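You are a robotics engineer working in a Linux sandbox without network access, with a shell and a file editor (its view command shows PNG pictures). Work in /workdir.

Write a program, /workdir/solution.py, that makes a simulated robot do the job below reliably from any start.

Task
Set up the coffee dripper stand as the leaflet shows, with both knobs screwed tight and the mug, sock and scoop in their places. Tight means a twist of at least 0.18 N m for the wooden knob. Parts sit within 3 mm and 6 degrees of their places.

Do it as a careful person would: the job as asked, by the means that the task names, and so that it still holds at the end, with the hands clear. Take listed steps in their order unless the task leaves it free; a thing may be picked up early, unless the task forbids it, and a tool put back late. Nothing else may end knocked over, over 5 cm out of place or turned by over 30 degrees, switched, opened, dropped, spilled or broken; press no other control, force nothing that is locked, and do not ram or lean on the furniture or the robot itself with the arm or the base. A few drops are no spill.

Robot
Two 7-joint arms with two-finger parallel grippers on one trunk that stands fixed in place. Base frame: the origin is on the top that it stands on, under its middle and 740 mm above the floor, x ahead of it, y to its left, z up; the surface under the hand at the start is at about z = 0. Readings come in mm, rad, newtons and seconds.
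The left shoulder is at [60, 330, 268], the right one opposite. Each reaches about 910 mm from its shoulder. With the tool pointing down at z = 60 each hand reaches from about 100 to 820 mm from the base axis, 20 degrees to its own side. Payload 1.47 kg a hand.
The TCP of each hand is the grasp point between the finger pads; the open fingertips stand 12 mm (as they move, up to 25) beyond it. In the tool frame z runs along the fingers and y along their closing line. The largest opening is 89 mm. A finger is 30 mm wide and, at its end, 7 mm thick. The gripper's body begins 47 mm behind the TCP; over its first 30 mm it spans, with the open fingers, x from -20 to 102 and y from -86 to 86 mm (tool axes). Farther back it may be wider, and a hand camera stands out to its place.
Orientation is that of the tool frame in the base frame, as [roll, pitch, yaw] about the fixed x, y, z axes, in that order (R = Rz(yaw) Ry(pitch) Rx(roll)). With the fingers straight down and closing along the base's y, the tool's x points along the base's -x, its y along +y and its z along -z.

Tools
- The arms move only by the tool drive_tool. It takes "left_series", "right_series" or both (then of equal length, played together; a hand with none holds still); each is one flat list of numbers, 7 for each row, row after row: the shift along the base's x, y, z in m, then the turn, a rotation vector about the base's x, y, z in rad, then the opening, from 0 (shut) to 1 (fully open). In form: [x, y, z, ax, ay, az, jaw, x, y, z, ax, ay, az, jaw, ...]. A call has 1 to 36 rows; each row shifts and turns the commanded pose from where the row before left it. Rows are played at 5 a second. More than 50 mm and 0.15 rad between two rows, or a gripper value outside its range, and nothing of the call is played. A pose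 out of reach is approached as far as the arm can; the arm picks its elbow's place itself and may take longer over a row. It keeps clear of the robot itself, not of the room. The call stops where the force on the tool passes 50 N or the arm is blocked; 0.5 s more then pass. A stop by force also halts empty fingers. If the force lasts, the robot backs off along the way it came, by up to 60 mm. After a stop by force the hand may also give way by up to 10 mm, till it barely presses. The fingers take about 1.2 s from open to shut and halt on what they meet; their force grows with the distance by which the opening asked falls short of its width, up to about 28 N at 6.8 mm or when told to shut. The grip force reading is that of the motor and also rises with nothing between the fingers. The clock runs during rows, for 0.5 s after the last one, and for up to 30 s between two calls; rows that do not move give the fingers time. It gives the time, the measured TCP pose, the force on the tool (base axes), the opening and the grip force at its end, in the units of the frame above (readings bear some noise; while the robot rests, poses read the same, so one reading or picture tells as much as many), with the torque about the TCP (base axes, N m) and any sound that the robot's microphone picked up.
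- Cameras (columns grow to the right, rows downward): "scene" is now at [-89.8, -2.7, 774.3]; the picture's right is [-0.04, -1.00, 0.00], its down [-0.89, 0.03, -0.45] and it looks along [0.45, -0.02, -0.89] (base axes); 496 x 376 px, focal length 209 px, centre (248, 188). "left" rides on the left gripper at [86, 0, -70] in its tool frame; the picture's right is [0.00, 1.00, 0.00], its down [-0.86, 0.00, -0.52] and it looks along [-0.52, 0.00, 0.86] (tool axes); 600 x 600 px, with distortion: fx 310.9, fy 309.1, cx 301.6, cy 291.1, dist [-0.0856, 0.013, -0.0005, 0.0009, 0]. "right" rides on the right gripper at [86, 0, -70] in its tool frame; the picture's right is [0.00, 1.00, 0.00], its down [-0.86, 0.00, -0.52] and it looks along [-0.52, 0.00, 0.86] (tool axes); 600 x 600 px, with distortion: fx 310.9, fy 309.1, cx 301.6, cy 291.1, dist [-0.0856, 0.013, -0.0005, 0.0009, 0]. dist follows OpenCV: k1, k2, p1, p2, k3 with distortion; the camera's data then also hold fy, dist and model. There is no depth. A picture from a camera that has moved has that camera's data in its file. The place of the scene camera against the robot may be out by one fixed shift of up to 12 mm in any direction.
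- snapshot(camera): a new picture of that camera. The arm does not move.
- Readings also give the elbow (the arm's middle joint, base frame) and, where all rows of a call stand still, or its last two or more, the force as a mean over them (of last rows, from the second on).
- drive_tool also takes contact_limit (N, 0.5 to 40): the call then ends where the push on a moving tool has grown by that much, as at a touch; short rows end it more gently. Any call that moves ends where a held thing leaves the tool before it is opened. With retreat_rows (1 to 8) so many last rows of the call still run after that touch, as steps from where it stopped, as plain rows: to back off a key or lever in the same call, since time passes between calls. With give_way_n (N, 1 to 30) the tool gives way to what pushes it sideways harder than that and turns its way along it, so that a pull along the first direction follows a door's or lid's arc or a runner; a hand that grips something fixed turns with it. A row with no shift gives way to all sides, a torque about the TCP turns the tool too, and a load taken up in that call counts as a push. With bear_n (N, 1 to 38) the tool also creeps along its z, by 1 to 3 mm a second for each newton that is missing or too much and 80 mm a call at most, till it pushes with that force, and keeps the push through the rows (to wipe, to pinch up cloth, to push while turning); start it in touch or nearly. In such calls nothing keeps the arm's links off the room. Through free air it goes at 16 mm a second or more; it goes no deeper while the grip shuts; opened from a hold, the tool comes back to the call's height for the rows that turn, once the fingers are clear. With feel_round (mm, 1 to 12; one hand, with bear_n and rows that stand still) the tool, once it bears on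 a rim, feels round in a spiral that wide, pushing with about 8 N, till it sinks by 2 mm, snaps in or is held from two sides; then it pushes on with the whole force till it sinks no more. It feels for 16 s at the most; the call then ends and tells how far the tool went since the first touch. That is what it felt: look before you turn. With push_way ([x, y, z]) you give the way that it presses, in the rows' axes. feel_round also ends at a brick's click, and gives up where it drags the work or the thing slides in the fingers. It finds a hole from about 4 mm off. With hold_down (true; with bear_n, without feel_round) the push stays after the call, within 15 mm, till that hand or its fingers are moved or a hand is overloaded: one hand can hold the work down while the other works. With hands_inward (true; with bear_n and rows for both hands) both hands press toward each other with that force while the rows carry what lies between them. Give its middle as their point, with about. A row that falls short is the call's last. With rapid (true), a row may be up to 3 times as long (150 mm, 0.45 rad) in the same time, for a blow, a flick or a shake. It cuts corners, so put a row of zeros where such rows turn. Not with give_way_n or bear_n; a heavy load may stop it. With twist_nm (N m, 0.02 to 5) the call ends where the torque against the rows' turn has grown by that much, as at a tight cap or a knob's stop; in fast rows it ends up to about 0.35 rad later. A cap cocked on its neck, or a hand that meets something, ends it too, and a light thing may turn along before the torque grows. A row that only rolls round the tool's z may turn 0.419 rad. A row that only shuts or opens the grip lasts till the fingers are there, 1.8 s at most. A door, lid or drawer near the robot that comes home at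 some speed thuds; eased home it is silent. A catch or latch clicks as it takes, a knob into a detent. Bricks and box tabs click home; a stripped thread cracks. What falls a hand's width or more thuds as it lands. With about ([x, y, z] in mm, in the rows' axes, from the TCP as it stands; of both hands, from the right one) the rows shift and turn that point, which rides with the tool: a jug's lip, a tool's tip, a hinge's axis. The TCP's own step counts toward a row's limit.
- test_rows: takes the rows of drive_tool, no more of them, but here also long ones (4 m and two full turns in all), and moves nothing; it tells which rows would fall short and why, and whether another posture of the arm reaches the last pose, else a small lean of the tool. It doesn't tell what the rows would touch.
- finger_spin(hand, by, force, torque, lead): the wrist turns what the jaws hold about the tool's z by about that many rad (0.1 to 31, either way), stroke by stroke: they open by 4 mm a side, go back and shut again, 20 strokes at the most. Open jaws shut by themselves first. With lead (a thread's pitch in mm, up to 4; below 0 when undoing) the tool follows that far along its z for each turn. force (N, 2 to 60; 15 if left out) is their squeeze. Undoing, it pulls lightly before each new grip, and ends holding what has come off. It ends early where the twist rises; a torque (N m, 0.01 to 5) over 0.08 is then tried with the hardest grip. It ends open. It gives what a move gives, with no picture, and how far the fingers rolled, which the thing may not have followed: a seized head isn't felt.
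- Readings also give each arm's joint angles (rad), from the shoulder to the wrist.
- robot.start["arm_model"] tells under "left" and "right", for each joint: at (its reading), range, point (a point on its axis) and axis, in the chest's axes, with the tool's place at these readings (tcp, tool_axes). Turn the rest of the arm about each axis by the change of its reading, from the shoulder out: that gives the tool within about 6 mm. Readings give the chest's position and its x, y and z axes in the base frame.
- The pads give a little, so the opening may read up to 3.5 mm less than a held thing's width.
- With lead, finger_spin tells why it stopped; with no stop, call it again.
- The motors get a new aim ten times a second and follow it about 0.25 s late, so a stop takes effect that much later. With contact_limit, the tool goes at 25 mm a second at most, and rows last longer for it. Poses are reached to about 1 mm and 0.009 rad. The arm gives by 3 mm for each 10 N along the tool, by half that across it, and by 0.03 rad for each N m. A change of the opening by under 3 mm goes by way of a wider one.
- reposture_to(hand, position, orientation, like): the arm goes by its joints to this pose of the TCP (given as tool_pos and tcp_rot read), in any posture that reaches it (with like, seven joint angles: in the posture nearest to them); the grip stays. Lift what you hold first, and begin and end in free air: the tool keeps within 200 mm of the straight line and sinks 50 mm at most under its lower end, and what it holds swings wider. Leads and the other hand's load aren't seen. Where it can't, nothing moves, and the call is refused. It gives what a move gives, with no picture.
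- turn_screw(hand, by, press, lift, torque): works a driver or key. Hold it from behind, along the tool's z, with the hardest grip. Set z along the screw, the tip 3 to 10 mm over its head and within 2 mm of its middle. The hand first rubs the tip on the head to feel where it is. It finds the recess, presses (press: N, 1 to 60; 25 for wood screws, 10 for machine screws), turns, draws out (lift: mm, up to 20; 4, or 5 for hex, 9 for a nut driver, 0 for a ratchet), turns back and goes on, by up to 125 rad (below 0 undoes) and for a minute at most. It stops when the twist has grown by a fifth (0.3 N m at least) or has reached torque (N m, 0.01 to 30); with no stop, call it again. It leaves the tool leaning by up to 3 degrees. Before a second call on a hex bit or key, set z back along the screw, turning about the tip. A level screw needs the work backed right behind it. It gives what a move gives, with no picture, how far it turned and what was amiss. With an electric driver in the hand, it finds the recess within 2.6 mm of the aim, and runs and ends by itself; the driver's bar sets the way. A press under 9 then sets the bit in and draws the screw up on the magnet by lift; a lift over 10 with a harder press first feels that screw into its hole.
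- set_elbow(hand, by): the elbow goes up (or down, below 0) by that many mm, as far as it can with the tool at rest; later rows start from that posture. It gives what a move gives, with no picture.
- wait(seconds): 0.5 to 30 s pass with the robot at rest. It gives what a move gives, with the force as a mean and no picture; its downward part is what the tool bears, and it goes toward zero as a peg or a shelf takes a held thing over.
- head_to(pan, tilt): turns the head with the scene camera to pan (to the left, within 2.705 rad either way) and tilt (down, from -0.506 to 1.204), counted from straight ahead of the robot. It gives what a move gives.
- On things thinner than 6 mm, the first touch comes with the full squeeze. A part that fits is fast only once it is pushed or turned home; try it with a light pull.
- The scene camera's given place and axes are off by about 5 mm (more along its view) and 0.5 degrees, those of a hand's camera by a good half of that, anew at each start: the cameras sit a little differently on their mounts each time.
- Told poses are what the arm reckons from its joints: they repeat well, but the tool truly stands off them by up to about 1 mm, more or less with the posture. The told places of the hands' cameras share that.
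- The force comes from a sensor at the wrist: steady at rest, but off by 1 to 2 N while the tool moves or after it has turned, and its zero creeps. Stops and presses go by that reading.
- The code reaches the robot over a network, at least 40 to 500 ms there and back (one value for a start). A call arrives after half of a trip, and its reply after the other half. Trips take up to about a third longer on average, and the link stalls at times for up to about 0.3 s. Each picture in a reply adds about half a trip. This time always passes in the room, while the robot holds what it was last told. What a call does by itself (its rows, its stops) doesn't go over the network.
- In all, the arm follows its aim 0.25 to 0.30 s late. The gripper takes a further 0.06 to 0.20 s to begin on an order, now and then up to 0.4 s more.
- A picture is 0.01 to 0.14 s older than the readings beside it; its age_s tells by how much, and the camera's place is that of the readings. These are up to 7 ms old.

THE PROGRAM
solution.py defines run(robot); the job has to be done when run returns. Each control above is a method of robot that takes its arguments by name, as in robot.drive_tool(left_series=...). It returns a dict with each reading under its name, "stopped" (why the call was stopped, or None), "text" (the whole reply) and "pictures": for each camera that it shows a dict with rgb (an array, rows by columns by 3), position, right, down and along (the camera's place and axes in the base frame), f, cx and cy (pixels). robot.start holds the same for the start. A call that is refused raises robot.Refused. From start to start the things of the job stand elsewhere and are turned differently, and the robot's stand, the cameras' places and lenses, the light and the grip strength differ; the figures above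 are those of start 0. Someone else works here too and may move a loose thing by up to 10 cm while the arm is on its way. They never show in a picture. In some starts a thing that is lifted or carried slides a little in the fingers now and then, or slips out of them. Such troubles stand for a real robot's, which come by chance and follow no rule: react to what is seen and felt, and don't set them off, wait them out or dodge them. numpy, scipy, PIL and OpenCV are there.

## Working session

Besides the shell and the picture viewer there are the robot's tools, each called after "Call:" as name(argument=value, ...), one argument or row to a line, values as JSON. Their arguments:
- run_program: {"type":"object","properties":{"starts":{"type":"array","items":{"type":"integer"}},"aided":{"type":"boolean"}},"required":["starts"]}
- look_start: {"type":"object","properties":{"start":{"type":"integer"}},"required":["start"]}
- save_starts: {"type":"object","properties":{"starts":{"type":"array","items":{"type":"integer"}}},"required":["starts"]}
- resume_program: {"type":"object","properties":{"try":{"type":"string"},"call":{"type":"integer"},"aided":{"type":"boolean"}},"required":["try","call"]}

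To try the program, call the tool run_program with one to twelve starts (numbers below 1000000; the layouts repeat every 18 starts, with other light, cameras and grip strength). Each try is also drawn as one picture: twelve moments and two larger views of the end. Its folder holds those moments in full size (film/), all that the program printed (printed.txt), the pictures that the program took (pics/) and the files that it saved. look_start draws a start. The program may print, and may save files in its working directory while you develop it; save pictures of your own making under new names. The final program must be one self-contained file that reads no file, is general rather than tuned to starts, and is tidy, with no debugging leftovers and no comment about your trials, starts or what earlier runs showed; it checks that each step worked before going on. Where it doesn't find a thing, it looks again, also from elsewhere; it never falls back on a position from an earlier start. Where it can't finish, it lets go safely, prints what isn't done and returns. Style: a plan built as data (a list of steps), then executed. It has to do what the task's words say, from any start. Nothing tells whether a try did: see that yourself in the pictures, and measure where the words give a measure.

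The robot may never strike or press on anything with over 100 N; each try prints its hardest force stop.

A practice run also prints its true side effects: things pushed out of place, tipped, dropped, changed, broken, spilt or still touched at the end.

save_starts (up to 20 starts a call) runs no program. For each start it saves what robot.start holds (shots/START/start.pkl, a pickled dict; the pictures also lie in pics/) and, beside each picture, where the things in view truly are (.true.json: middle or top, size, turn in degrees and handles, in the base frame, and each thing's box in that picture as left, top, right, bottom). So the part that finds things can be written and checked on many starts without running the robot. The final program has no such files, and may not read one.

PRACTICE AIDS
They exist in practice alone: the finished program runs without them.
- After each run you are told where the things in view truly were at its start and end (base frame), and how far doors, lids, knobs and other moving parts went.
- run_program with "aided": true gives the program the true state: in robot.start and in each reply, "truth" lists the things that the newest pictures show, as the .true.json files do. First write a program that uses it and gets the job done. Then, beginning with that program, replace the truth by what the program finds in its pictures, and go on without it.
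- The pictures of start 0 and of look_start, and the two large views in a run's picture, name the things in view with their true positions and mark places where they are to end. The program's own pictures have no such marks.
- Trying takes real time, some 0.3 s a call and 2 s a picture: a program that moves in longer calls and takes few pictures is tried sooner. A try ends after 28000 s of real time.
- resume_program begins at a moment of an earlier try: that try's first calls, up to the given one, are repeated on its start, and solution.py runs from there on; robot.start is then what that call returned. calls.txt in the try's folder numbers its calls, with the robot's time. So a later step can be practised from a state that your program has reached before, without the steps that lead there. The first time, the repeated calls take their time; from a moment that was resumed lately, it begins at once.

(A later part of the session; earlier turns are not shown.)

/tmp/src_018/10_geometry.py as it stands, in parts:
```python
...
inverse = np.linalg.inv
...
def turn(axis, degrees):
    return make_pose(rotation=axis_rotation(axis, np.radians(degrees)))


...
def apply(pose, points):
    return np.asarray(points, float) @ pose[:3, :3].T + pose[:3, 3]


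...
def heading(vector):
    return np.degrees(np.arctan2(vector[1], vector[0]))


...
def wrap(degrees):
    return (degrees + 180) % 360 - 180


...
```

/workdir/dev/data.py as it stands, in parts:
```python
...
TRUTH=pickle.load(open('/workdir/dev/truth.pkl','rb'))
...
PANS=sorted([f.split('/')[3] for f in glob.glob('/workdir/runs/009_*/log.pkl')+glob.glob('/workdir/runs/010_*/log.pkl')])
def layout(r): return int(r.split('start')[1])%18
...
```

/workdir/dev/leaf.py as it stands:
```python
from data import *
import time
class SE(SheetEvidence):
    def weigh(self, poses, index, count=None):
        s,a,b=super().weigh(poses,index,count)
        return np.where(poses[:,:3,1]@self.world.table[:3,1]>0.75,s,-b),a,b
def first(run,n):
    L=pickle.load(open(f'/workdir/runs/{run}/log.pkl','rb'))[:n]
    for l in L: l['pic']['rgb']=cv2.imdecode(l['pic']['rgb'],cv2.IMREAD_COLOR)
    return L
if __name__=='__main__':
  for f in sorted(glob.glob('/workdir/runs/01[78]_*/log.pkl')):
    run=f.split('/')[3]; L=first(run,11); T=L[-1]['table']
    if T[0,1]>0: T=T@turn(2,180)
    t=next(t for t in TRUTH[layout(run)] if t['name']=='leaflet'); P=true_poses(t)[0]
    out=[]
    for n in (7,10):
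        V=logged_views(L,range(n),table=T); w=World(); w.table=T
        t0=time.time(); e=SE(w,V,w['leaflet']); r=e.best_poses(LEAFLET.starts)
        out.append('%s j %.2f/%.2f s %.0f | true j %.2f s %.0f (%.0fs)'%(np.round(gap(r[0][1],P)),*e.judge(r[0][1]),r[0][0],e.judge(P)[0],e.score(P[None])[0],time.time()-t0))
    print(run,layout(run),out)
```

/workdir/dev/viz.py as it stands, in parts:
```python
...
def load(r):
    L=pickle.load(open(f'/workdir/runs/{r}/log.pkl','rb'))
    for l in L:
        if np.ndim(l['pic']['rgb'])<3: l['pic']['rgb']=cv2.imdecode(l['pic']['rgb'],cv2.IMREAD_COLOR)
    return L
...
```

```bash
cd /workdir; cat src/60_views.py src/30_parts.py
```

```text
# ------------------------------------------------------------------------------------------------------- pictures

# For warmth, redness and brightness: where a colour begins, is full, starts to fade and ends.
COLOURS = {
    "red wood": ((0.3, 0.8, 5, 6), None, None),
    "light wood": ((0.18, 0.36, 0.85, 1.2), (-1, -0.9, 0.06, 0.12), None),
    "brass": ((0.18, 0.4, 5, 6), (-2, -1.9, 0.0, 0.05), None),
    "clay": ((0.2, 0.4, 0.95, 1.2), (0.02, 0.07, 1, 2), None),
    "cloth": ((0.1, 0.2, 0.5, 0.7), (-1, -0.9, 0.0, 0.04), None),
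    "blue": ((-6, -5, -0.5, -0.25), None, None),
    "paper": ((0.0, 0.08, 0.3, 0.45), None, (0.1, 0.3, 1.0, 1.3)),
    "grey": ((-0.4, -0.2, 0.08, 0.18), None, None),
}


class View:
    """One picture, with its camera's geometry and the parts of the robot that may stand in it.

    The camera stands off its told place by two twists: `mount`, shared by all its pictures, and this picture's `own`.
    """

    def __init__(self, camera, picture, world, mount):
        self.camera, self.mount, self.own = camera, mount, np.zeros(6)
        self.rgb = np.asarray(picture["rgb"], np.float32)
        self.size = np.array(self.rgb.shape[1::-1])
        axes = Rotation.from_matrix(np.c_[picture["right"], picture["down"], picture["along"]]).as_matrix()
        self.told = make_pose(picture["position"], axes)
        self.focal = np.array([picture["f"], picture.get("fy", picture["f"])])
        self.middle = np.array([picture["cx"], picture["cy"]]) - 0.5
        self.lens = np.array(picture.get("dist", np.zeros(5)), float)
        self.tools = dict(world.tool)
        self.robot = robot_bodies(world, camera)
        self.update()
        self.hidden = self.robot_mask()
        self.tones, self.likeness = self.balanced_tones(world), {}

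    def update(self):
        self.pose = self.told @ from_twist(self.mount + self.own)
        self.eye = self.pose[:3, 3]

    def pose_of(self, thing):
        """Where a thing was when the picture was taken."""
        return self.tools[thing.holder] @ thing.in_tool if thing.holder else thing.pose

    def project(self, points):
        """Pixels of points; those behind the camera or far off its axis land far outside the picture."""
        local = (points - self.eye) @ self.pose[:3, :3]
        depth = np.maximum(local[..., 2], 1e-3)
        x, y = local[..., 0] / depth, local[..., 1] / depth
        k1, k2, p1, p2, k3 = self.lens
        r2 = np.minimum(x * x + y * y, 3.0)
        scale = 1 + r2 * (k1 + r2 * (k2 + r2 * k3))
        bent = np.stack([x * scale + 2 * p1 * x * y + p2 * (r2 + 2 * np.minimum(x * x, 3)),
                         y * scale + 2 * p2 * x * y + p1 * (r2 + 2 * np.minimum(y * y, 3))], -1)
        return np.clip(bent * self.focal + self.middle, -2e4, 2e4)

    def rays(self, pixels):
        """Directions through pixels, scaled to a depth of 1."""
        flat = cv2.undistortPoints(((pixels - self.middle) / self.focal)[:, None], np.eye(3), self.lens)[:, 0]
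        return np.c_[flat, np.ones(len(flat))] @ self.pose[:3, :3].T

    def depth(self, points):
        return (points - self.eye) @ self.pose[:3, 2]

    def on_plane(self, pixels, height):
        rays = self.rays(pixels)
        return self.eye + rays * ((height - self.eye[2]) / np.minimum(rays[:, 2], -1e-3))[:, None]

    def frames(self, pixels, border=0):
        return ((pixels >= border) & (pixels <= self.size - 1 - border)).all(-1)

    def sample(self, image, pixels):
        """Values of an image at an array (rows, columns, 2) of pixels; zero outside."""
        return cv2.remap(image, pixels.astype(np.float32), None, cv2.INTER_LINEAR)

    def fill(self, mask, corners, value=1):
        """Paints a convex piece, cut off just in front of the camera."""
        depth = self.depth(corners)
        front, back = corners[depth > 12], corners[depth <= 12]
        if len(front) < 1:
            return
        share = ((depth[depth > 12] - 12)[:, None] / (depth[depth > 12][:, None] - depth[depth <= 12]))[..., None]
        corners = np.r_[front, (front[:, None] + share * (back - front[:, None])).reshape(-1, 3)]
        corners = corners[cv2.convexHull(self.project(corners).astype(np.float32), returnPoints=False)[:, 0]]
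        outline = np.linspace(corners, np.roll(corners, -1, 0), 6, endpoint=False, axis=1).reshape(-1, 3)
        cv2.fillPoly(mask, [self.project(outline).round().astype(np.int32)], value)

    def robot_mask(self):
        mask = np.zeros(self.size[::-1], np.uint8)
        for pose, solid in self.robot:
            self.fill(mask, apply(pose, solid.corners))
        return cv2.dilate(mask, np.ones((5, 5), np.uint8)) > 0

    def balanced_tones(self, world):
        """Warmth, redness and brightness of each pixel, counted from those of the grey table."""
        red, green, blue = np.moveaxis(np.log(cv2.GaussianBlur(self.rgb, (0, 0), 0.6) + 6), 2, 0)
        tones = np.dstack([red - blue, (red + blue) / 2 - green, green])
        rows, columns = np.nonzero(~self.hidden[::5, ::5])
        points = self.on_plane(np.c_[columns, rows] * 5.0, 0.0)
        on_top = norm(points - (100, 0, 0), axis=1) < 300 if world.table is None else world.inside_table(points) > 20
        seen = tones[rows * 5, columns * 5]
        neutral = np.abs(seen[:, 0]) < 0.4
        seen = seen[neutral & on_top] if (neutral & on_top).sum() > 150 else seen[neutral]
        return tones - np.median(seen[np.abs(seen[:, 0] - np.percentile(seen[:, 0], 15)) < 0.1], 0)

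    def like(self, colour):
        """How much each pixel looks like a colour, from 0 to 1."""
        if colour not in self.likeness:
            shares = [np.interp(self.tones[..., channel], limits, (0, 1, 1, 0))
                      for channel, limits in enumerate(COLOURS[colour]) if limits]
            print_size = 9 if colour == "paper" else 1
            self.likeness[colour] = cv2.morphologyEx(np.prod(shares, axis=0).astype(np.float32), cv2.MORPH_CLOSE,
                                                     np.ones((print_size, print_size)))
        return self.likeness[colour]


BALL = Solid(np.concatenate([ring(np.cos(a), np.sin(a), count=10) for a in (-1.3, -0.7, 0, 0.7, 1.3)]) * 1.08)


def robot_bodies(world, camera):
    """The robot as (pose, convex solid) pairs, less the housing of the camera that looks."""
    bodies = [(np.eye(4), solid) for solid in COLUMNS + (TRUNK[:3] if camera == "scene" else TRUNK)]
    for hand in HANDS:
        solids = hand_solids(world.opening[hand]) + ([] if hand == camera else CAMERA_HOUSING)
        bodies += [(world.tool[hand], solid) for solid in solids]
        centres, radii, _, _ = link_balls(hand, world.joints[hand])
        pieces = [np.r_[BALL.corners * radii[i] + centres[i], BALL.corners * radii[i + 1] + centres[i + 1]]
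                  for i in range(LINK_COUNT - 1)]
        bodies += [(np.eye(4), Solid(corners)) for corners in pieces]
    return bodies


# ----------------------------------------------------------------------------------------------------- the things

@dataclass
class Grasp:
    pose: np.ndarray
    width: float
    opening: float
    cost: float = 0.0
    for_turning: bool = False


def pinches(point, down, closing, reach, leans, width, opening, slide=12.0, cost=0.0, for_turning=False):
    """Grasps at a point, one pair for each lean; the lowest finger corner passes the point by `reach` along `down`."""
    point, down, closing = (np.array(v, float) for v in (point, down, closing))
    along, found = np.cross(closing, down), []
    for lean in leans:
        cos, sin = np.cos(np.radians(lean)), np.sin(np.radians(lean))
        approach = down * cos + along * sin
        tcp = point - down * (tip_reach(width) * cos + 16 * abs(sin) - reach) - along * slide * sin
        for y in (closing, -closing):
            pose = make_pose(tcp, np.c_[np.cross(y, approach), y, approach])
            found.append(Grasp(pose, width, opening, cost + abs(lean) / 100, for_turning))
    return found


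class Shape:
    """A kind of thing in its own frame: what it looks like, how it can lie on a table and where it can be held.

    pieces maps a colour to convex solids, and holes are cut out of them. It is laid out on one of the directions in
    downs or stood at one of the heights, and may fall on those in falls. twins are the poses in which it is the same,
    lookalikes those that only a close look tells apart.
    """

    def __init__(self, pieces, holes=(), downs=(-Z,), heights=(), falls=(), twins=(), lookalikes=(), spins=False,
                 balls=(), grasps=()):
        self.solids = [solid for solids in pieces.values() for solid in solids]
        self.colours = [colour for colour, solids in pieces.items() for _ in solids]
        self.holes, self.grasps, self.spins = list(holes), list(grasps), spins
        self.twins, self.lookalikes = [np.eye(4), *twins], list(lookalikes)
        self.balls = np.concatenate(balls) if len(balls) else np.zeros((0, 4))
        self.corners = np.concatenate([solid.corners for solid in self.solids])
        self.centre = (self.corners.min(0) + self.corners.max(0)) / 2
        self.radius = norm(self.corners - self.centre, axis=1).max()
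        self.rests = [self.resting_on(np.array(down, float)) for down in (*downs, *falls)]
        self.starts = self.rests[:len(downs)] + [shift(z=height) for height in heights]
        self.lies = self.starts + self.rests[len(downs):]
        self.dots, self.normals, self.dot_colours, self.dot_area = self.sprinkle(700)
        edges = [(*edge, colour, isinstance(piece, Hole)) for piece, colour in itertools.zip_longest(
            self.solids + self.holes, self.colours, fillvalue=self.colours[0]) for edge in piece.edges()]
        self.edge_ends, self.edge_faces, self.edge_away, self.edge_colours, self.edge_is_rim = map(np.array, zip(*edges))

    def resting_on(self, down):
        faces = ConvexHull(self.corners).equations
        face = faces[np.argmax(faces[:, :3] @ down)]
        return make_pose((0, 0, -face[3]), Rotation.align_vectors([-Z], [face[:3]])[0].as_matrix())

    def sprinkle(self, count):
        """Points spread evenly over the outer surface, with their normals, colours and the area that each stands for."""
        triangles, normals, owners = [], [], []
        for index, solid in enumerate(self.solids):
            hull = ConvexHull(solid.corners)
            triangles += list(solid.corners[hull.simplices])
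            normals += list(hull.equations[:, :3])
            owners += [index] * len(hull.simplices)
        triangles = np.array(triangles)
        areas = norm(np.cross(triangles[:, 1] - triangles[:, 0], triangles[:, 2] - triangles[:, 0]), axis=1) / 2
        pick, depth, side = evenly_spread(count).T
        chosen = np.searchsorted(np.cumsum(areas), pick * areas.sum())
        shares = np.c_[1 - depth ** 0.5, depth ** 0.5 * (1 - side), depth ** 0.5 * side]
        dots = np.einsum("nk,nkj->nj", shares, triangles[chosen])
        normals = np.array(normals)[chosen]
        keep = np.ones(count, bool)
        for solid in self.solids:
            keep &= ~solid.contains(dots + 0.5 * normals)
        for hole in self.holes:
            keep &= ~hole.contains(dots - 0.5 * normals)
        colours = np.array(self.colours)[np.array(owners)[chosen]]
        return dots[keep], normals[keep], colours[keep], areas.sum() / count

    def distance(self, points):
        distance = np.min([solid.distance(points) for solid in self.solids], axis=0)
        for hole in self.holes:
            distance = np.maximum(distance, -hole.distance(points))
        return distance

    def first_hit(self, origin, rays):
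        """The least t at which origin + t * ray is inside the material."""
        spans = [hole.crossing(origin, rays) for hole in self.holes]
        first = np.full(len(rays), np.inf)
        for solid in self.solids:
            enter, leave = solid.crossing(origin, rays)
            for hole_enter, hole_leave in spans:
                enter = np.where((hole_enter <= enter + 1e-6) & (enter <= hole_leave), hole_leave, enter)
            first = np.where((enter < leave - 1e-6) & (leave > 0), np.minimum(first, enter), first)
        return first


class Hole(Solid):
    """A convex cut between two rims; each rim is an edge that cameras can see, unless it is marked as faint."""

    def __init__(self, mouth, floor, through=False, faint=False):
        outward = unit(mouth.mean(0) - floor.mean(0))
        super().__init__(np.r_[mouth + 30 * outward, mouth, floor - 30 * through * outward], round_=len(mouth) > 4)
        self.rims = [] if faint else [mouth, floor] if through else [mouth]

    def edges(self):
        always_shown = np.array([[0, 0, 0, 1.0], [0, 0, 0, -1.0]])
        return [(np.array([start, end]), always_shown, rim.mean(0) - (start + end) / 2)
                for rim in self.rims for start, end in zip(rim, np.roll(rim, 1, 0))]


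def bevelled(half, z, bevel=1.0):
    return [(x, y, z) for x, y in quartered([(half, half - bevel), (half - bevel, half)])]


def round_grasps(point, azimuths, reach, leans, width, opening, **options):
    """Pinches from above across a thing that is round about its z."""
    return [grasp for azimuth in azimuths
            for grasp in pinches(point, -Z, direction(azimuth), reach, leans, width, opening, **options)]


POST_X, POST_Y, BASE_HEIGHT, TOP_HEIGHT = 68.0, 5.0, 22.0, 14.0
TENON, SHOULDER_HEIGHT, STUD_TIP = 15.0, 200.0, 222.0
SCOOP_HOLE = (68.0, -44.0)

BASE = Shape(
    {"red wood": [box((-95, 95), (-65, 65), (0, BASE_HEIGHT))]},
    holes=[Hole(square(6.65, BASE_HEIGHT, x, POST_Y), square(6.65, 5, x, POST_Y)) for x in (-POST_X, POST_X)] + [
        Hole(ring(5.4, BASE_HEIGHT, *SCOOP_HOLE, 16), ring(5.4, 6, *SCOOP_HOLE, 16)),
        Hole(ring(30.75, BASE_HEIGHT, 0, POST_Y), ring(30.75, 18, 0, POST_Y), faint=True)],
    lookalikes=[turn(2, 180)],
    balls=[ball_row((-88, y, 11), (88, y, 11), 15, 9) for y in (-58, 58)]
    + [ball_row((x, -46, 11), (x, 46, 11), 8, 9) for x in (-88, 88)],
    grasps=[grasp for y, width in ((48.4, 33.2), (-43.4, 43.2))
            for grasp in pinches((0, y, BASE_HEIGHT), -Z, Y, 3.7, (0,), width, width + 17, for_turning=True)])

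MUG = Shape(
    {"blue": [lathe([(25.5, 0), (28.5, 3), (28.5, 66)]), rod((28, 0, 55), (46.2, 0, 55), 2.5),
              rod((48.4, 0, 53), (48.4, 0, 22), 2.5), rod((28, 0, 17), (46.2, 0, 20), 2.5)]},
    holes=[Hole(ring(26, 66), ring(26, 3), faint=True)],
    falls=[(0.5, 0.87, 0), (0.5, -0.87, 0), Z], lookalikes=[turn(2, yaw) for yaw in range(24, 360, 24)],
    balls=[np.c_[ring(19, z, count=8), np.full(8, 10)] for z in (10, 33, 56)] + [ball_row((45, 0, 22), (45, 0, 52), 3, 8)],
    grasps=round_grasps((0, 0, 48), (60, 75, 90, 105, 120), 10, (0, 20, -20, 45, -45), 57, 82, for_turning=True)
    + [grasp for side in (57, -57) for grasp in pinches(
        (0, 0, 36), direction(side), direction(side + 90), 10, (0, 30, -30, 55, -55), 57, 82, cost=1)])

POST = Shape(
    {"light wood": [Solid(bevelled(10, TENON) + bevelled(10, SHOULDER_HEIGHT)),
                    Solid(bevelled(5.8, 0, 0.5) + bevelled(6.5, 1, 0.5) + bevelled(6.5, TENON, 0.5))],
     "brass": [lathe([(3, SHOULDER_HEIGHT), (3, STUD_TIP)], count=16)]},
    downs=[X], twins=[turn(2, angle) for angle in (90, 180, 270)], lookalikes=[shift(z=215) @ turn(1, 180)],
    balls=[ball_row((0, 0, 25), (0, 0, 190), 12, 11), ball_row((0, 0, 7), (0, 0, 215), 2, 7)],
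    grasps=[grasp for side in (0, 90, 180, 270) for off in (0, 22, -22, 42, -42) for grasp in pinches(
        (0, 0, 113 + off), direction(side), direction(side + 90), 8.5, (0, 15, 30, 45, -20), 20, 40, cost=abs(off) / 25)])

TOP = Shape(
    {"red wood": [prism(quartered([(88, 12), (86, 17), (81, 19)]), (0, TOP_HEIGHT)),
                  prism(quartered([(47, 19), (26, 45.5)]), (0, TOP_HEIGHT))]},
    holes=[Hole(ring(r, TOP_HEIGHT, x, count=n), ring(r, 0, x, count=n), through=True)
           for r, x, n in ((30, 0, 32), (3.65, POST_X, 12), (3.65, -POST_X, 12))],
    twins=[turn(2, 180)],
    balls=[ball_row((-79, y, 7), (79, y, 7), 10, 9) for y in (-11, 11)] + [np.c_[ring(39, 7, count=14), np.full(14, 9)]],
    grasps=[grasp for side in (1, -1) for grasp in pinches((0, side * 35.7, 7), -Z, Y, 5.5, (0, 15, -15), 20.6, 36)])

KNOB = Shape(
    {"red wood": [lathe([(11.5, 0), (13.8, 3), (13.8, 19), (11, 25)], count=24)]},
    holes=[Hole(ring(3.2, 0, count=12), ring(3.2, 9, count=12)), Hole(ring(10.8, 25, count=24), ring(10.8, 24.9, count=24))],
    falls=[X, Z], spins=True, balls=[ball_row((0, 0, 12.5), (0, 0, 12.5), 1, 12.5)],
    grasps=round_grasps((0, 0, 12.5), range(0, 180, 30), 5.5, (0,), 27.5, 46, for_turning=True)
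    + pinches((0, 0, 12.5), -Z, Y, 11, (45, -45), 27.5, 50, slide=25)
    + pinches((0, 0, 12.5), Z, Y, 11, (45, -45), 27.5, 50, slide=25))

SOCK = Shape(
    {"cloth": [lathe([(36, 0), (37, 1.5), (37, 3.5), (36, 5)]), lathe([(28, 0), (15, -68), (5, -80)])],
     "light wood": [rod((0, -50, 9), (0, -95, 9), 7, 16)]},
    holes=[Hole(ring(27, 5), ring(13, -66), faint=True)],
    downs=[(0.89, -0.33, -0.31), (-0.89, -0.33, -0.31)], heights=(92, 81), falls=[Z],
    lookalikes=[turn(2, 139), turn(2, -139)],
    balls=[np.c_[ring(33, 3, count=12), np.full(12, 5)], ball_row((0, -45, 9), (0, -88, 9), 4, 7),
           [(0, 0, -12, 26), (0, 0, -35, 21), (0, 0, -55, 17), (0, 0, -68, 12)]],
    grasps=[grasp for roll in (0, 20, -20, 40, -40, 55, -55, 70, -70, 85, -85, 180) for grasp in pinches(
        (0, -71, 9), apply(turn(1, roll), -Z), apply(turn(1, roll), X), 8, (0, 20, -20, 40, -40), 14, 34,
        cost=abs(roll) / 200, for_turning=True)])

SCOOP = Shape(
    {"light wood": [lathe([(3, 0), (5, 2.5), (5, 80)], count=16),
                    lathe([(17, -10), (17, -2), (15.5, 5), (12, 10)], shift(z=94) @ turn(0, -90))]},
    downs=[(0, -1, -0.07)], falls=[(0, 1, -0.07)],
    balls=[ball_row((0, 0, 5), (0, 0, 72), 7, 5), [(x, 0, 94 + z, 10) for x in (-6, 6) for z in (-6, 6)]],
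    grasps=[grasp for side in (1, -1) for grasp in pinches((0, 0, 94), side * Y, X, 7, (0, 20, -20, 35, -35, 50, -50), 34, 52,
                                                           slide=16)]
    + [grasp for side in (1, -1) for z in (62, 45) for grasp in pinches(
        (0, 0, z), side * Y, X, 6, (0, 20, -20, 35, -35), 10, 28, cost=1.5)]
    + [grasp for side in range(0, 360, 20) for grasp in pinches(
        (0, 0, 55), direction(side), direction(side + 90), 17, (15, 30, 40), 10, 30, slide=0, cost=0.3, for_turning=True)])

BEAKER = Shape({"clay": [lathe([(31, 0), (34.5, 6), (34.5, 92)])]}, holes=[Hole(ring(30, 92), ring(30, 6), faint=True)],
               spins=True)

BLOCK = Shape({"red wood": [box((-30, 30), (-30, 30), (0, 26))]})

SHEET, SHEET_HALF = shift(y=-96.5) @ turn(0, -30) @ shift(z=153), np.array([210.0, 153.0])
LEAFLET = Shape({"paper": [box((-210, 210), (0, 3), (-153, 153), SHEET)]}, downs=(), heights=(0,))
LEAFLET_PROP = [box((-210, 210), (-60, 97), (0, 40)), box((-210, 210), (0, 97), (0, 160)),
                box((-210, 210), (40, 70), (0, 262))]


@dataclass(eq=False)
class Thing:
    """A thing in the room. While a hand holds it, in_tool is its pose in that hand's tool frame."""
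    name: str
    shape: Shape
    pose: np.ndarray = None
    holder: str = None
    in_tool: np.ndarray = None
    seat: np.ndarray = None

    @property
    def centre(self):
        return apply(self.pose, self.shape.centre)
```

```bash
cd /workdir; cat dev/leaf2.py; cat dev/r_full.py; cat dev/ed.py; cat dev/logged.py
```

```text
from leaf import *
ims=[]
for f in sorted(glob.glob('/workdir/runs/01[78]_*/log.pkl')):
    run=f.split('/')[3]; L=first(run,10); T=L[-1]['table']
    if T[0,1]>0: T=T@turn(2,180)
    t=next(t for t in TRUTH[layout(run)] if t['name']=='leaflet'); P=true_poses(t)[0]
    V=logged_views(L,range(10),table=T); s=''; best=[]
    for i,v in enumerate(V):
        m=np.zeros(v.size[::-1],np.uint8); v.fill(m,apply(P,LEAFLET.corners)); m=(cv2.erode(m,np.ones((7,7)))>0)&~v.hidden
        if m.sum()>2500:
            front=(v.eye-apply(P@SHEET,(0,0,0)))@(P@SHEET)[:3,1]<0
            s+=' %d%s%s %s'%(i,v.camera[0],'F' if front else 'B',np.median(v.tones[m],0).round(2)[[0,2]]); best.append((m.sum(),i,m))
    print(run[-3:],s)
    if run[-3:] in('126','127','129','136'):
        for _,i,m in sorted(best,key=lambda b:-b[0])[:4]:
            im=V[i].rgb.astype(np.uint8).copy(); cv2.drawContours(im,cv2.findContours(m.astype(np.uint8),0,1)[0],-1,(0,255,0),1); cv2.putText(im,'%s %d'%(run[-3:],i),(5,30),0,1,(255,0,0),2); ims.append(cv2.resize(im,None,fx=.7,fy=.7))
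        while len(ims)%4: ims.append(ims[-1]*0)
tile(ims,4)
TRACE = open('trace.txt', 'w'); WK = []
def tr(*a): print('%4d %4.0f' % (CALLS[0], WK[0].body.readings['clock']), *a, file=TRACE, flush=True)
def spy(cls, name, before=None, after=None):
    old = getattr(cls, name)
    def new(self, *a, **k):
        if before: before(self, *a, **k)
        t = time.process_time()
        try: r = old(self, *a, **k)
        except Trouble as e:
            if name in ('advance', 'calibrate', 'review', 'adjust'): tr('  TROUBLE', e)
            raise
        if after: after(self, r, time.process_time() - t, *a, **k)
        return r
    setattr(cls, name, new)
def stepof(thing): return next((s for s in PLAN if s.part == thing.name), None)
def mis(thing):
    try: return np.round(WK[0].misfit(stepof(thing)), 1)
    except Exception: return ''
KIND = {'dripper base': BASE, 'dripper post': POST, 'dripper top': TOP, 'enamel mug': MUG, 'cotton coffee sock': SOCK, 'coffee scoop': SCOOP, 'wooden knob': KNOB}
def truth_of(thing):
    items = [t for l in LOG[-3:][::-1] for t in l['truth'] or [] if KIND.get(t['name']) is thing.shape]
    if not items or thing.pose is None: return ''
    t = min(items, key=lambda t: round(norm(np.array(t['centre']) - thing.centre) / 15))
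    return 'belief %s %.0f/%.0f true %s %.0f/%.0f' % (thing.centre.round(1), heading(thing.pose[:3, 0]), tilt_of(thing.pose), t['centre'], t['yaw'], t['tilt'])
def sup(s): return '%.2f/%d' % (s.share, s.count)
spy(Worker, '__init__', after=lambda s, r, t, *a: WK.append(s))
spy(Worker, 'advance', before=lambda s, st: tr('==', st.title))
spy(Worker, 'review', before=lambda s: tr('== review'))
spy(Worker, 'next_leg', after=lambda s, r, t, st, th: tr('  leg', th.name, r and (r.hand, r.end.final, round(r.cost, 1)), 'cpu %.0f' % t))
spy(Worker, 'check', after=lambda s, r, t, st, v: tr('  checked', st.part, st in s.done, mis(s.world[st.part])))
spy(Eyes, 'measure_on_stand', after=lambda s, r, t, th, v, *a: tr('   on stand', th.name, len(v), sup(r), mis(th), truth_of(th)))
spy(Eyes, 'measure_loose', after=lambda s, r, t, th, v, *a: tr('   loose', th.name, len(v), sup(r), truth_of(th)))
spy(Eyes, 'is_still_at', after=lambda s, r, t, th, p, *a: tr('   still', th.name, r, np.round(gap(th.pose, p), 1), truth_of(th)))
spy(Eyes, 'find_again', before=lambda s, th, *a: tr('   FIND AGAIN', th.name))
spy(Hands, 'lower', after=lambda s, r, t, st, h, tool: tr('   lower', r, difference(tool, s.world.tool[h])[:3].round(1)))
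spy(Hands, 'grip', after=lambda s, r, t, th, h, g: th.seat is None and tr('   grip', h, s.world.opening[h], g.width))
spy(Hands, 'adjust', before=lambda s, th, a: tr('   adjust', th.name, np.round(gap(th.pose, a), 1)))
spy(Body, 'roll', after=lambda s, r, t, h, a, p, **f: f and tr('    roll %.0f pace %.0f' % (a, p), f, r, 'o', s.world.opening[h], 'T', s.readings[h + '_torque'][2], 'yaw %.0f' % heading(s.world.tool[h][:3, 0])))
spy(Body, 'travel', after=lambda s, r, t, o: t > 6 and tr('   slow travel', r, 'cpu %.0f' % t))
def verdict():
    """Errors against the true base, from the newest truth."""
    seen = {}
    for l in LOG[-12:]:
        for t in l['truth'] or []: seen[t['name'], round(t['centre'][0] / 40), round(t['centre'][1] / 40)] = t
    bases = [t for t in seen.values() if t['name'] == 'dripper base']
    if not bases: return
    B = on_table(*bases[-1]['centre'][:2], bases[-1]['yaw']); out = []
    for st in PLAN:
        th = WK[0].world[st.part]; c = apply(B @ st.seat, th.shape.centre)
        items = [t for t in seen.values() if KIND.get(t['name']) is th.shape]
        if not items: out.append(st.part + ' ?'); continue
        t = min(items, key=lambda t: norm(t['centre'] - c))
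        out.append('%s %s t%.0f' % (st.part, np.int_(np.round(t['centre'] - c)), t['tilt']) + (' y%.0f' % wrap(t['yaw'] - heading((B @ st.seat)[:3, 0])) if st.askew else ''))
    print('VERDICT', '; '.join(out)); tr('VERDICT', '; '.join(out))
real_run = run
def run(robot):
    try: real_run(robot)
    except Exception: traceback.print_exc()
    print('cpu %.0f pics %d' % (time.process_time(), len(LOG))); verdict(); save_log()
def sub(f,a,b):
    p='/workdir/'+(f if '/' in f else 'src/'+f); s=open(p).read(); assert s.count(a)==1,(f,a,s.count(a)); open(p,'w').write(s.replace(a,b))
def cut(f,a,b,new=''):
    p='/workdir/'+(f if '/' in f else 'src/'+f); s=open(p).read(); assert s.count(a)==1,(f,a,s.count(a)); i=s.index(a); j=s.index(b,i+1); open(p,'w').write(s[:i]+new+s[j:])
import pickle, time, traceback, sys
np.set_printoptions(precision=2, suppress=True, linewidth=170)
LOG, BELIEF, CALLS = [], {}, [0]
def belief(body):
    w = body.world
    return dict(table=w.table, mounts={k: v.copy() for k, v in EYES[0].mounts.items()} if EYES else None, jaw=dict(body.jaw),
                things={t.name: (t.pose, t.holder, t.in_tool, t.seat) for t in w.things})
EYES = []
_eyes_init = Eyes.__init__
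def _init(self, body): _eyes_init(self, body); EYES[:] = [self]
Eyes.__init__ = _init
_call = Body.call
def _counted(self, control, **arguments):
    f, names = sys._getframe(1), []
    while f and len(names) < 12: names.append(f.f_code.co_name); f = f.f_back
    BELIEF[CALLS[0]] = dict(belief(self), next=(control, arguments), stack=names, state={k: v for k, v in self.readings.items() if k not in ("pictures", "arm_model", "truth")})
    CALLS[0] += 1
    reply = _call(self, control, **arguments)
    for line in reply["text"].split("\n"):
        if any(word in line for word in ("leant", "sound", "heard", "thud", "left the")): print("   !!", CALLS[0], control, line[:150])
    if control == "snapshot":
        camera = arguments["camera"]
        pic = dict(reply["pictures"][camera]); pic["rgb"] = cv2.imencode(".png", np.asarray(pic["rgb"]))[1]
        LOG.append(dict(BELIEF[CALLS[0] - 1], call=CALLS[0], cam=camera, pic=pic, truth=reply.get("truth"), tag=''))
    return reply
Body.call = _counted
def save_log(): pickle.dump(LOG, open('log.pkl', 'wb')); pickle.dump(BELIEF, open('belief.pkl', 'wb'))
def show(w):
    print('  ', '; '.join('%s %s' % (t.name, None if t.pose is None else '%s %.0f %.0f' % (t.centre.round(), heading(t.pose[:3, 0]), tilt_of(t.pose))) for t in w.things))
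def restore(robot, b, call=0):
    w = World(); w.table = b['table']; CALLS[0] = call
    for t in w.things: t.pose, t.holder, t.in_tool, t.seat = b['things'][t.name]
    robot.start = {**b['state'], **robot.start}
    body = Body(robot, w); eyes = Eyes(body); eyes.mounts.update(b['mounts'])
    body.jaw = b.get('jaw') or {h: 0.0 if w.load_of(h) else w.opening[h] / FULL_OPENING for h in HANDS}
    return w, body, eyes
```

```bash
cd /workdir; cat dev/mock.py; cat dev/data.py; cat dev/replay.py
```

```text
from data import *
import lib,time,sys,os,traceback,warnings; warnings.simplefilter('ignore')
TAB=pickle.load(open('/workdir/dev/tables.pkl','rb'))
def setup(lay,run=None,verbose=False):
    r=run or [p for p in PANS if layout(p)==lay][0]; L=load(r)
    w=true_world(TRUTH[lay],TAB[r])
    EXTRA={12:{'leaflet':(-133,404,84)},14:{'leaflet':(-339,182,146)},15:{'leaflet':(-249,14,136),'block':(0,396,135),'knob B':(98,438,0)},5:{'beaker':(-12,-142,0)}}
    for n,p in EXTRA.get(lay,{}).items(): w[n].pose=on_table(*p)
    s=w['sock']
    if tilt_of(s.pose)<10 and w['beaker'].pose is None and s.pose[2,3]>85: w['beaker'].pose=on_table(*s.pose[:2,3])
    if tilt_of(s.pose)>45:
        V=views_of(r,lambda i,l:i in(1,2,5,6)); ev=Evidence(w,V,s); t=[t for t in TRUTH[lay] if NAMES[t['name']] is SOCK][0]
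        P=[raised(p,-apply(p,SOCK.corners)[:,2].min()) for p in true_poses(t)]; s.pose=P[np.argmax(ev.score(np.array(P)))]
    for t in w.located():
        if t.shape is not LEAFLET and not(t.shape is SOCK): t.pose=raised(t.pose,-apply(t.pose,t.shape.corners)[:,2].min())
    if w.table[:3,1]@w['leaflet'].pose[:3,1]<0: w.table=w.table@turn(2,180)
    m=Mock(L[0]['state'],verbose); wk=Worker(m); wk.world=w; wk.body=body=Body(m,w); wk.eyes=eyes=Eyes(body); wk.hands=hs=Hands(body,eyes)
    class V:
        def __init__(s,h): s.eye=(w.tool[h]@CAMERA_IN_TOOL)[:3,3]; s.camera=h; m.pics.append((h,s.eye))
    m.pics=[]; eyes.picture=V; eyes.is_gone=lambda t,v:False
    lib.fit=lambda w,v,s,*a,**k:{t:Support(1,100) for t in s}
    lib.best_fit=lambda *a,**k:Support(1,100)
    og=hs.grip
    def grip(t,h,g): m.width[h]=g.width; m.held=t; og(t,h,g)
    hs.grip=grip; so=body.set_opening
    def set_opening(h,o):
        if o>0: m.width[h]=0
        so(h,o)
    body.set_opening=set_opening
    def lower(step,h,tool): body.glide(h,raised(tool,6 if step.twist else 0)); return True
    hs.lower=lower; ro=body.roll
    def roll(h,a,p,**f):
        if f and m.held.seat[2,3]-TOP_LEVEL<0.01: return True
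        return ro(h,a,p,**f)
    body.roll=roll
    m.legs=[]; ca=hs.pick; ts=hs.adjust; sd=hs.screw_down
    hs.pick=lambda t,leg:(m.legs.append(leg.hand[0]),ca(t,leg))
    hs.adjust=lambda t,a:(m.legs.append('(%.0f %.0f)'%gap(t.pose,a)),ts(t,a))
    hs.screw_down=lambda *a:(m.legs.append('s'),sd(*a))
    m.ims=[]
    if os.environ.get('DBG'):
        def init(self,*a):
            Exception.__init__(self,*a)
            if len(m.ims)<int(os.environ['DBG']):
                sys.stderr.write(str(a)+' '+' > '.join(f.name for f in traceback.extract_stack()[1:-1])+'\n'); c=w['base'].centre; m.ims+=[draw(w,c+(0,0,1300),c,400,400),draw(w,c+(900,-300,600),c,400,400)]
                pickle.dump((w,m.q),open(f'/tmp/fail{lay}.pkl','wb'))
        Trouble.__init__=init
    return w,m,body,eyes,wk
if __name__=='__main__':
    import io,contextlib; IM=[]
    for lay in map(int,sys.argv[1:]):
        w,m,body,eyes,wk=setup(lay); t0=time.time(); out=[]
        missing=[t.name for t in w.things if t.pose is None]
        try:
            eyes.calibrate(); t=time.time(); wk.make_room(); out.append(f"base:{''.join(m.legs)}{wk.elbow_room(w['base'].pose)}/{time.time()-t:.0f}s")
            for _,steps in itertools.groupby(PLAN,key=lambda s:s.stage):
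                t=time.time(); steps=[s for s in steps if w[s.part].pose is not None]
                for st in wk.easiest_order(steps):
                    b=io.StringIO(); n=len(m.hops); m.legs.clear()
                    try:
                        with contextlib.redirect_stdout(b): wk.carry_out(st)
                    finally:
                        tr=[l.split(': ',1)[1][:-14] for l in b.getvalue().split('\n') if l.startswith(st.title)]
                        out.append(f"{st.part}:{''.join(m.legs)}/{len(m.hops)-n}h/{time.time()-t:.0f}s"+(str(len(tr))+str(sorted(set(tr))) if tr else '')); t=time.time()
            if not missing: wk.review()
            wk.stand_back()
        except (Trouble,AssertionError) as e: out.append('FAIL '+str(e)+' '+'>'.join(f.name for f in traceback.extract_tb(e.__traceback__)))
        print(lay,missing or '',' '.join(out),'| sim %.0f cpu %.0f'%(m.clock,time.time()-t0),flush=True); IM+=m.ims
    if IM: tile(IM,4)
import sys,glob,json; sys.path.insert(0,'/workdir/dev')
from viz import *
from lib import *
np.set_printoptions(precision=2,suppress=True,linewidth=170)
def truths(layout):
    T={}
    items=[t for c in ['scene','left','right'] for t in json.load(open(f'/workdir/shots/{layout}/pics/000_{c}.true.json'))['things']]
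    for f in glob.glob('/workdir/runs/0[01][09]_start*/log.pkl'):
        if int(f.split('start')[1].split('/')[0])%18==layout and f.split('/')[3][:3] in('009','010'):
            for l in pickle.load(open(f,'rb')): items+=l['truth'] or []
    for t in items: T[(t['name'],round(t['centre'][0]/8),round(t['centre'][1]/8))]=t
    out=[]
    for t in T.values():
        if not any(o['name']==t['name'] and norm(np.subtract(o['centre'],t['centre']))<5 for o in out): out.append(t)
    return out
if __name__=='__main__':
    A={l:truths(l) for l in range(18)}
    pickle.dump(A,open('/workdir/dev/truth.pkl','wb'))
    for l in A: print(l,len(A[l]),[(t['name'],t['centre'],t['yaw']) for t in A[l] if t['name'] in('leaflet','clay beaker','scoop block')])
TRUTH=pickle.load(open('/workdir/dev/truth.pkl','rb'))
class FakeRobot:
    def __init__(s,st): s.start=st
def world_at(state,w=None):
    w=w or World(); Body(FakeRobot(state),w); return w
def mounts(): return {c:np.zeros(6) for c in ('scene','left','right')}
def views_of(run,sel=None,M=None):
    M=M or mounts(); out=[]
    for i,l in enumerate(load(run)):
        if sel and not sel(i,l): continue
        out.append(View(l['cam'],l['pic'],world_at(l['state']),M[l['cam']]))
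    return out
PANS=sorted([f.split('/')[3] for f in glob.glob('/workdir/runs/009_*/log.pkl')+glob.glob('/workdir/runs/010_*/log.pkl')])
def layout(r): return int(r.split('start')[1])%18
NAMES={'dripper base':BASE,'dripper post':POST,'dripper top':TOP,'enamel mug':MUG,'cotton coffee sock':SOCK,'coffee scoop':SCOOP,'wooden knob':KNOB,'scoop block':BLOCK,'leaflet':LEAFLET,'clay beaker':BEAKER}
def true_poses(t):
    """candidate poses for a truth entry"""
    s=NAMES[t['name']]; c=np.array(t['centre']); yaw=t['yaw']; tilt=t['tilt']
    if s is POST and tilt>45: Rs=[turn(2,yaw+90-heading(s.rests[0][:3,2]))@s.rests[0]]
    elif s is SCOOP and tilt>45: Rs=[turn(2,yaw)@turn(0,tilt)]
    elif s is SOCK and tilt>45:
        Rs=[turn(2,yaw-heading(r[:3,0]))@r for r in s.rests[:2]]
    else: Rs=[turn(2,yaw)]
    cen=s.centre if s is not LEAFLET else np.array([0,0,133.])
    return [make_pose(c-R[:3,:3]@cen,R[:3,:3]) for R in Rs]
def true_world(truth,table=None):
    w=World(); w.table=table
    for t in truth:
        s=NAMES[t['name']]; th=next((x for x in w.things if x.shape is s and x.pose is None),None)
        if th: th.pose=true_poses(t)[0]
    return w
def overlay(w,v,things,size=400,zoom=None,at=None,reach=3):
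    pts=[];
    for th in things:
        l,o,c=outline(w,v,th); pts.append(v.project(apply(v.pose_of(th),l)))
    allp=np.concatenate(pts)
    if not len(allp): return np.zeros((size,size,3),np.uint8)
    lo,hi=allp.min(0)-10,allp.max(0)+10; c=(lo+hi)/2 if at is None else v.project(np.array(at,float)); k=zoom or size/max(hi-lo)
    A=np.array([[k,0,size/2-k*c[0]],[0,k,size/2-k*c[1]]])
    g=np.clip(v.rgb*min(3,110/np.median(v.rgb)),0,255).astype(np.uint8)
    im=cv2.warpAffine(g,A,(size,size),flags=cv2.INTER_CUBIC)
    for p in allp: cv2.circle(im,tuple(((A@np.r_[p,1])*16).astype(int)),12,(0,255,0),-1,cv2.LINE_AA,4)
    return im
def logged_world(l):
    w=World(); w.table=l.get('table')
    for t in w.things:
        if 'things' in l: t.pose,t.holder,t.in_tool,t.seat=l['things'][t.name]
    return world_at(l['state'],w)
def logged_views(L,idx,M=None,table=None):
    M=M or mounts(); out=[]
    for i in idx:
        w=logged_world(L[i])
        if table is not None: w.table=table
        out.append(View(L[i]['cam'],L[i]['pic'],w,M[L[i]['cam']]))
    return out
class Mock:
    class Refused(Exception): pass
    def __init__(s,state,verbose=False):
        s.q={h:np.array(state[h+'_joint angles']) for h in HANDS}; s.o={h:state[h+'_opening'] for h in HANDS}; s.v=verbose; s.hops=[]; s.clock=0.; s.width={h:0. for h in HANDS}
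        s.start=s.reply()
    def reply(s):
        r={'stopped':None,'text':'','clock':s.clock}
        for h in HANDS:
            P=tool_pose(h,s.q[h]); r[h+'_tool_pos']=P[:3,3].tolist(); r[h+'_tcp_rot']=roll_pitch_yaw(P); r[h+'_joint angles']=s.q[h].tolist(); r[h+'_opening']=s.o[h]; r[h+'_force']=[0,0,0]; r[h+'_torque']=[0,0,0]
        return r
    def reposture_to(s,hand,position,orientation,like):
        if s.v: print('   hop',hand,s.q[hand],'->',np.array(like),np.round(position))
        s.hops.append((hand,s.q[hand],np.array(like),s.q[OTHER[hand]])); s.clock+=1.2+np.abs(s.q[hand]-like).max(); s.q[hand]=np.array(like); return s.reply()
    def drive_tool(s,**k):
        for h in HANDS:
            if h+'_series' in k:
                rows=np.reshape(k[h+'_series'],(-1,7)); P=tool_pose(h,s.q[h]); Ps=[]
                for r in rows: P=make_pose(P[:3,3]+r[:3]*1000,Rotation.from_rotvec(r[3:6]).as_matrix()@P[:3,:3]); Ps.append(P)
                q=follow(h,s.q[h],Ps+[P])
                assert q is not None,'cannot follow'
                s.q[h]=q[-1]; s.o[h]=max(rows[-1,6]*FULL_OPENING,s.width[h]); s.clock+=.2*len(rows)+.8
        return s.reply()
    def head_to(s,**k): return s.reply()
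def draw(w,eye,at,size=520,f=520,extra=()):
    """painter's render of the belief"""
    eye=np.array(eye,float); z=unit(np.array(at,float)-eye); x=unit(np.cross(z,Z if abs(z[2])<.98 else X)); y=np.cross(z,x)
    def pr(P): d=P-eye; return np.c_[d@x,d@y]/np.maximum(d@z,1)[:,None]*f+size/2
    im=np.full((size,size,3),235,np.uint8); items=[]
    col={'red wood':(170,80,30),'light wood':(215,170,110),'brass':(220,200,0),'clay':(160,90,80),'cloth':(225,215,170),'blue':(40,80,200),'paper':(250,250,220)}
    cv2.fillPoly(im,[pr(apply(w.table,square(1,0)*np.r_[TABLE_HALF,0])).astype(np.int32)],(150,150,150))
    for t in w.located(): items+=[(apply(t.pose,s.corners),col[c]) for s,c in zip(t.shape.solids,t.shape.colours)]
    for P,s in robot_bodies(w,'x'): items.append((apply(P,s.corners),(250,250,255) if np.allclose(P,np.eye(4)) else (70,70,80)))
    items+=list(extra)
    for P,c in sorted(items,key=lambda i:-norm(i[0].mean(0)-eye)):
        if ((P-eye)@z).min()<20: continue
        h=cv2.convexHull(pr(P).astype(np.int32)); cv2.fillPoly(im,[h],c); cv2.polylines(im,[h],True,(0,0,0),1)
    return im
from data import *
def case(run,call,n=3):
    """world and the last n views up to a call"""
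    L=[l for l in load(run) if l['call']<=call][-n:]
    M={k:v.copy() for k,v in L[-1]['mounts'].items()}
    V=logged_views(L,range(len(L)),M); w=logged_world(L[-1])
    e=Eyes.__new__(Eyes); e.world=w; e.mounts=M
    return w,e,V,L
def truth(L,name):
    return next((t for l in L[::-1] for t in l['truth'] or [] if name in t['name']),None)
```

```bash
cd /workdir; cat dev/leaf.py; cat src/10_geometry.py | sed -n 1,140p; python3 - <<'E'
import sys; sys.path.insert(0,'dev')
from data import *
TAB=pickle.load(open('/workdir/dev/tables.pkl','rb'))
for lay in range(18):
    r=[p for p in PANS if layout(p)==lay][0]; T=TAB[r]
    if T[0,1]>0: T=T@turn(2,180)
    t=next((t for t in TRUTH[lay] if t['name']=='leaflet'),None)
    I=inverse(T)
    print(lay,'table yaw %.0f'%heading(T[:3,0]),'robot in table',apply(I,(0,0,0))[:2].round(), 'leaflet', t and (apply(I,t['centre'])[:2].round(), round(wrap(t['yaw']-heading(T[:3,0])))))
E
```

```text
from data import *
import time
class SE(SheetEvidence):
    def weigh(self, poses, index, count=None):
        s,a,b=super().weigh(poses,index,count)
        return np.where(poses[:,:3,1]@self.world.table[:3,1]>0.75,s,-b),a,b
def first(run,n):
    L=pickle.load(open(f'/workdir/runs/{run}/log.pkl','rb'))[:n]
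    for l in L: l['pic']['rgb']=cv2.imdecode(l['pic']['rgb'],cv2.IMREAD_COLOR)
    return L
if __name__=='__main__':
  for f in sorted(glob.glob('/workdir/runs/01[78]_*/log.pkl')):
    run=f.split('/')[3]; L=first(run,11); T=L[-1]['table']
    if T[0,1]>0: T=T@turn(2,180)
    t=next(t for t in TRUTH[layout(run)] if t['name']=='leaflet'); P=true_poses(t)[0]
    out=[]
    for n in (7,10):
        V=logged_views(L,range(n),table=T); w=World(); w.table=T
        t0=time.time(); e=SE(w,V,w['leaflet']); r=e.best_poses(LEAFLET.starts)
        out.append('%s j %.2f/%.2f s %.0f | true j %.2f s %.0f (%.0fs)'%(np.round(gap(r[0][1],P)),*e.judge(r[0][1]),r[0][0],e.judge(P)[0],e.score(P[None])[0],time.time()-t0))
    print(run,layout(run),out)
"""Sets up the coffee dripper stand as its leaflet shows.

Lengths are in mm, angles in rad unless a name or a helper says degrees. A pose is a 4 x 4 matrix in the base frame.
"""
import itertools
from contextlib import contextmanager, suppress
from dataclasses import dataclass, replace

import cv2
import numpy as np
from scipy import ndimage
from scipy.spatial import ConvexHull
from scipy.spatial.distance import cdist
from scipy.spatial.transform import Rotation

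X, Y, Z = np.eye(3)
inverse = np.linalg.inv
norm = np.linalg.norm


class Trouble(Exception):
    """An action did not work out; the step it belongs to may try again."""


class Refusal(Trouble):
    """The robot did not accept a call, and nothing moved."""


class Blocked(Trouble):
    """No free way was found for an arm."""


class Lost(Trouble):
    """A thing was looked for everywhere, in vain."""


# ------------------------------------------------------------------------------------------------------- geometry

def unit(v):
    return v / np.maximum(norm(v, axis=-1, keepdims=True), 1e-9)


def axis_rotation(axis, angle):
    """Rotation matrices about the coordinate axis 0, 1 or 2, for one angle or an array of them."""
    i, j = (axis + 1) % 3, (axis + 2) % 3
    out = np.zeros(np.shape(angle) + (3, 3))
    out[..., axis, axis] = 1
    out[..., i, i] = out[..., j, j] = np.cos(angle)
    out[..., j, i] = np.sin(angle)
    out[..., i, j] = -out[..., j, i]
    return out


def make_pose(position=(0, 0, 0), rotation=np.eye(3)):
    pose = np.eye(4)
    pose[:3, :3], pose[:3, 3] = rotation, position
    return pose


def shift(x=0.0, y=0.0, z=0.0):
    return make_pose((x, y, z))


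def turn(axis, degrees):
    return make_pose(rotation=axis_rotation(axis, np.radians(degrees)))


def raised(pose, height):
    return shift(z=height) @ pose


def apply(pose, points):
    return np.asarray(points, float) @ pose[:3, :3].T + pose[:3, 3]


def rotation_vector(rotation):
    return Rotation.from_matrix(rotation).as_rotvec()


def roll_pitch_yaw(pose):
    yaw = np.arctan2(pose[1, 0], pose[0, 0])
    rest = axis_rotation(2, -yaw) @ pose[:3, :3]
    return [float(angle) for angle in (np.arctan2(-rest[1, 2], rest[1, 1]), np.arctan2(-rest[2, 0], rest[0, 0]), yaw)]


def from_twist(twist):
    return make_pose(twist[:3], Rotation.from_rotvec(twist[3:]).as_matrix())


def to_twist(pose):
    return np.r_[pose[:3, 3], rotation_vector(pose[:3, :3])]


def difference(start, end):
    """Shift and rotation vector, in base axes, that lead from one pose to another."""
    return np.r_[end[:3, 3] - start[:3, 3], rotation_vector(end[:3, :3] @ start[:3, :3].T)]


def gap(a, b):
    """Distance in mm and angle in degrees between two poses."""
    d = difference(a, b)
    return norm(d[:3]), np.degrees(norm(d[3:]))


def between(start, end, fraction):
    d = difference(start, end) * fraction
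    return make_pose(start[:3, 3] + d[:3], Rotation.from_rotvec(d[3:]).as_matrix() @ start[:3, :3])


def shifting(start, end):
    """Poses in short steps along the straight way from one pose to another."""
    return [between(start, end, share) for share in np.linspace(0, 1, int(gap(start, end)[0] / 12) + 2)[1:]]


def turning(pose, degrees):
    """Poses in short steps of a turn about a pose's own z."""
    return [pose @ turn(2, angle) for angle in np.linspace(0, degrees, int(abs(degrees) / 5.5) + 2)[1:]]


def heading(vector):
    return np.degrees(np.arctan2(vector[1], vector[0]))


def direction(degrees, elevation=0.0):
    a, e = np.radians(degrees), np.radians(elevation)
    return np.array([np.cos(a) * np.cos(e), np.sin(a) * np.cos(e), np.sin(e)])


def wrap(degrees):
    return (degrees + 180) % 360 - 180


def tilt_of(pose):
    return np.degrees(np.arccos(np.clip(pose[2, 2], -1, 1)))


def evenly_spread(count):
    """Points in the unit cube, in an order that keeps any first few of them evenly spread."""
    return (0.5 + np.outer(np.arange(count), (0.8191725, 0.6710436, 0.5497005))) % 1

0 table yaw 46 robot in table [-328.   55.] leaflet (array([253., 224.]), 1)
1 table yaw 44 robot in table [-320.   55.] leaflet (array([327., 225.]), -4)
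2 table yaw 45 robot in table [-320.   47.] leaflet (array([256., 169.]), -6)
3 table yaw 45 robot in table [-320.   55.] leaflet (array([268., 185.]), 15)
4 table yaw 45 robot in table [-320.   62.] leaflet (array([336., 191.]), -4)
5 table yaw 44 robot in table [-266.    0.] leaflet (array([334.,  84.]), -17)
6 table yaw 46 robot in table [-312.   62.] leaflet (array([317., 212.]), -10)
7 table yaw 46 robot in table [-336.   55.] leaflet (array([294., 119.]), 10)
8 table yaw 45 robot in table [-266.    8.] leaflet (array([345., 205.]), -2)
9 table yaw 45 robot in table [-320.   55.] leaflet (array([332., 206.]), -11)
10 table yaw 45 robot in table [-320.   55.] leaflet (array([349., 132.]), 0)
11 table yaw 45 robot in table [-320.   55.] leaflet (array([327., 184.]), 11)
12 table yaw 90 robot in table [-164.  102.] leaflet None
13 table yaw 46 robot in table [-336.   62.] leaflet (array([327., 166.]), -1)
14 table yaw 135 robot in table [-16.  55.] leaflet None
15 table yaw 135 robot in table [78. 47.] leaflet None
16 table yaw 45 robot in table [-328.   47.] leaflet (array([300., 153.]), -4)
17 table yaw 46 robot in table [-328.   55.] leaflet (array([277., 232.]), 0)
```

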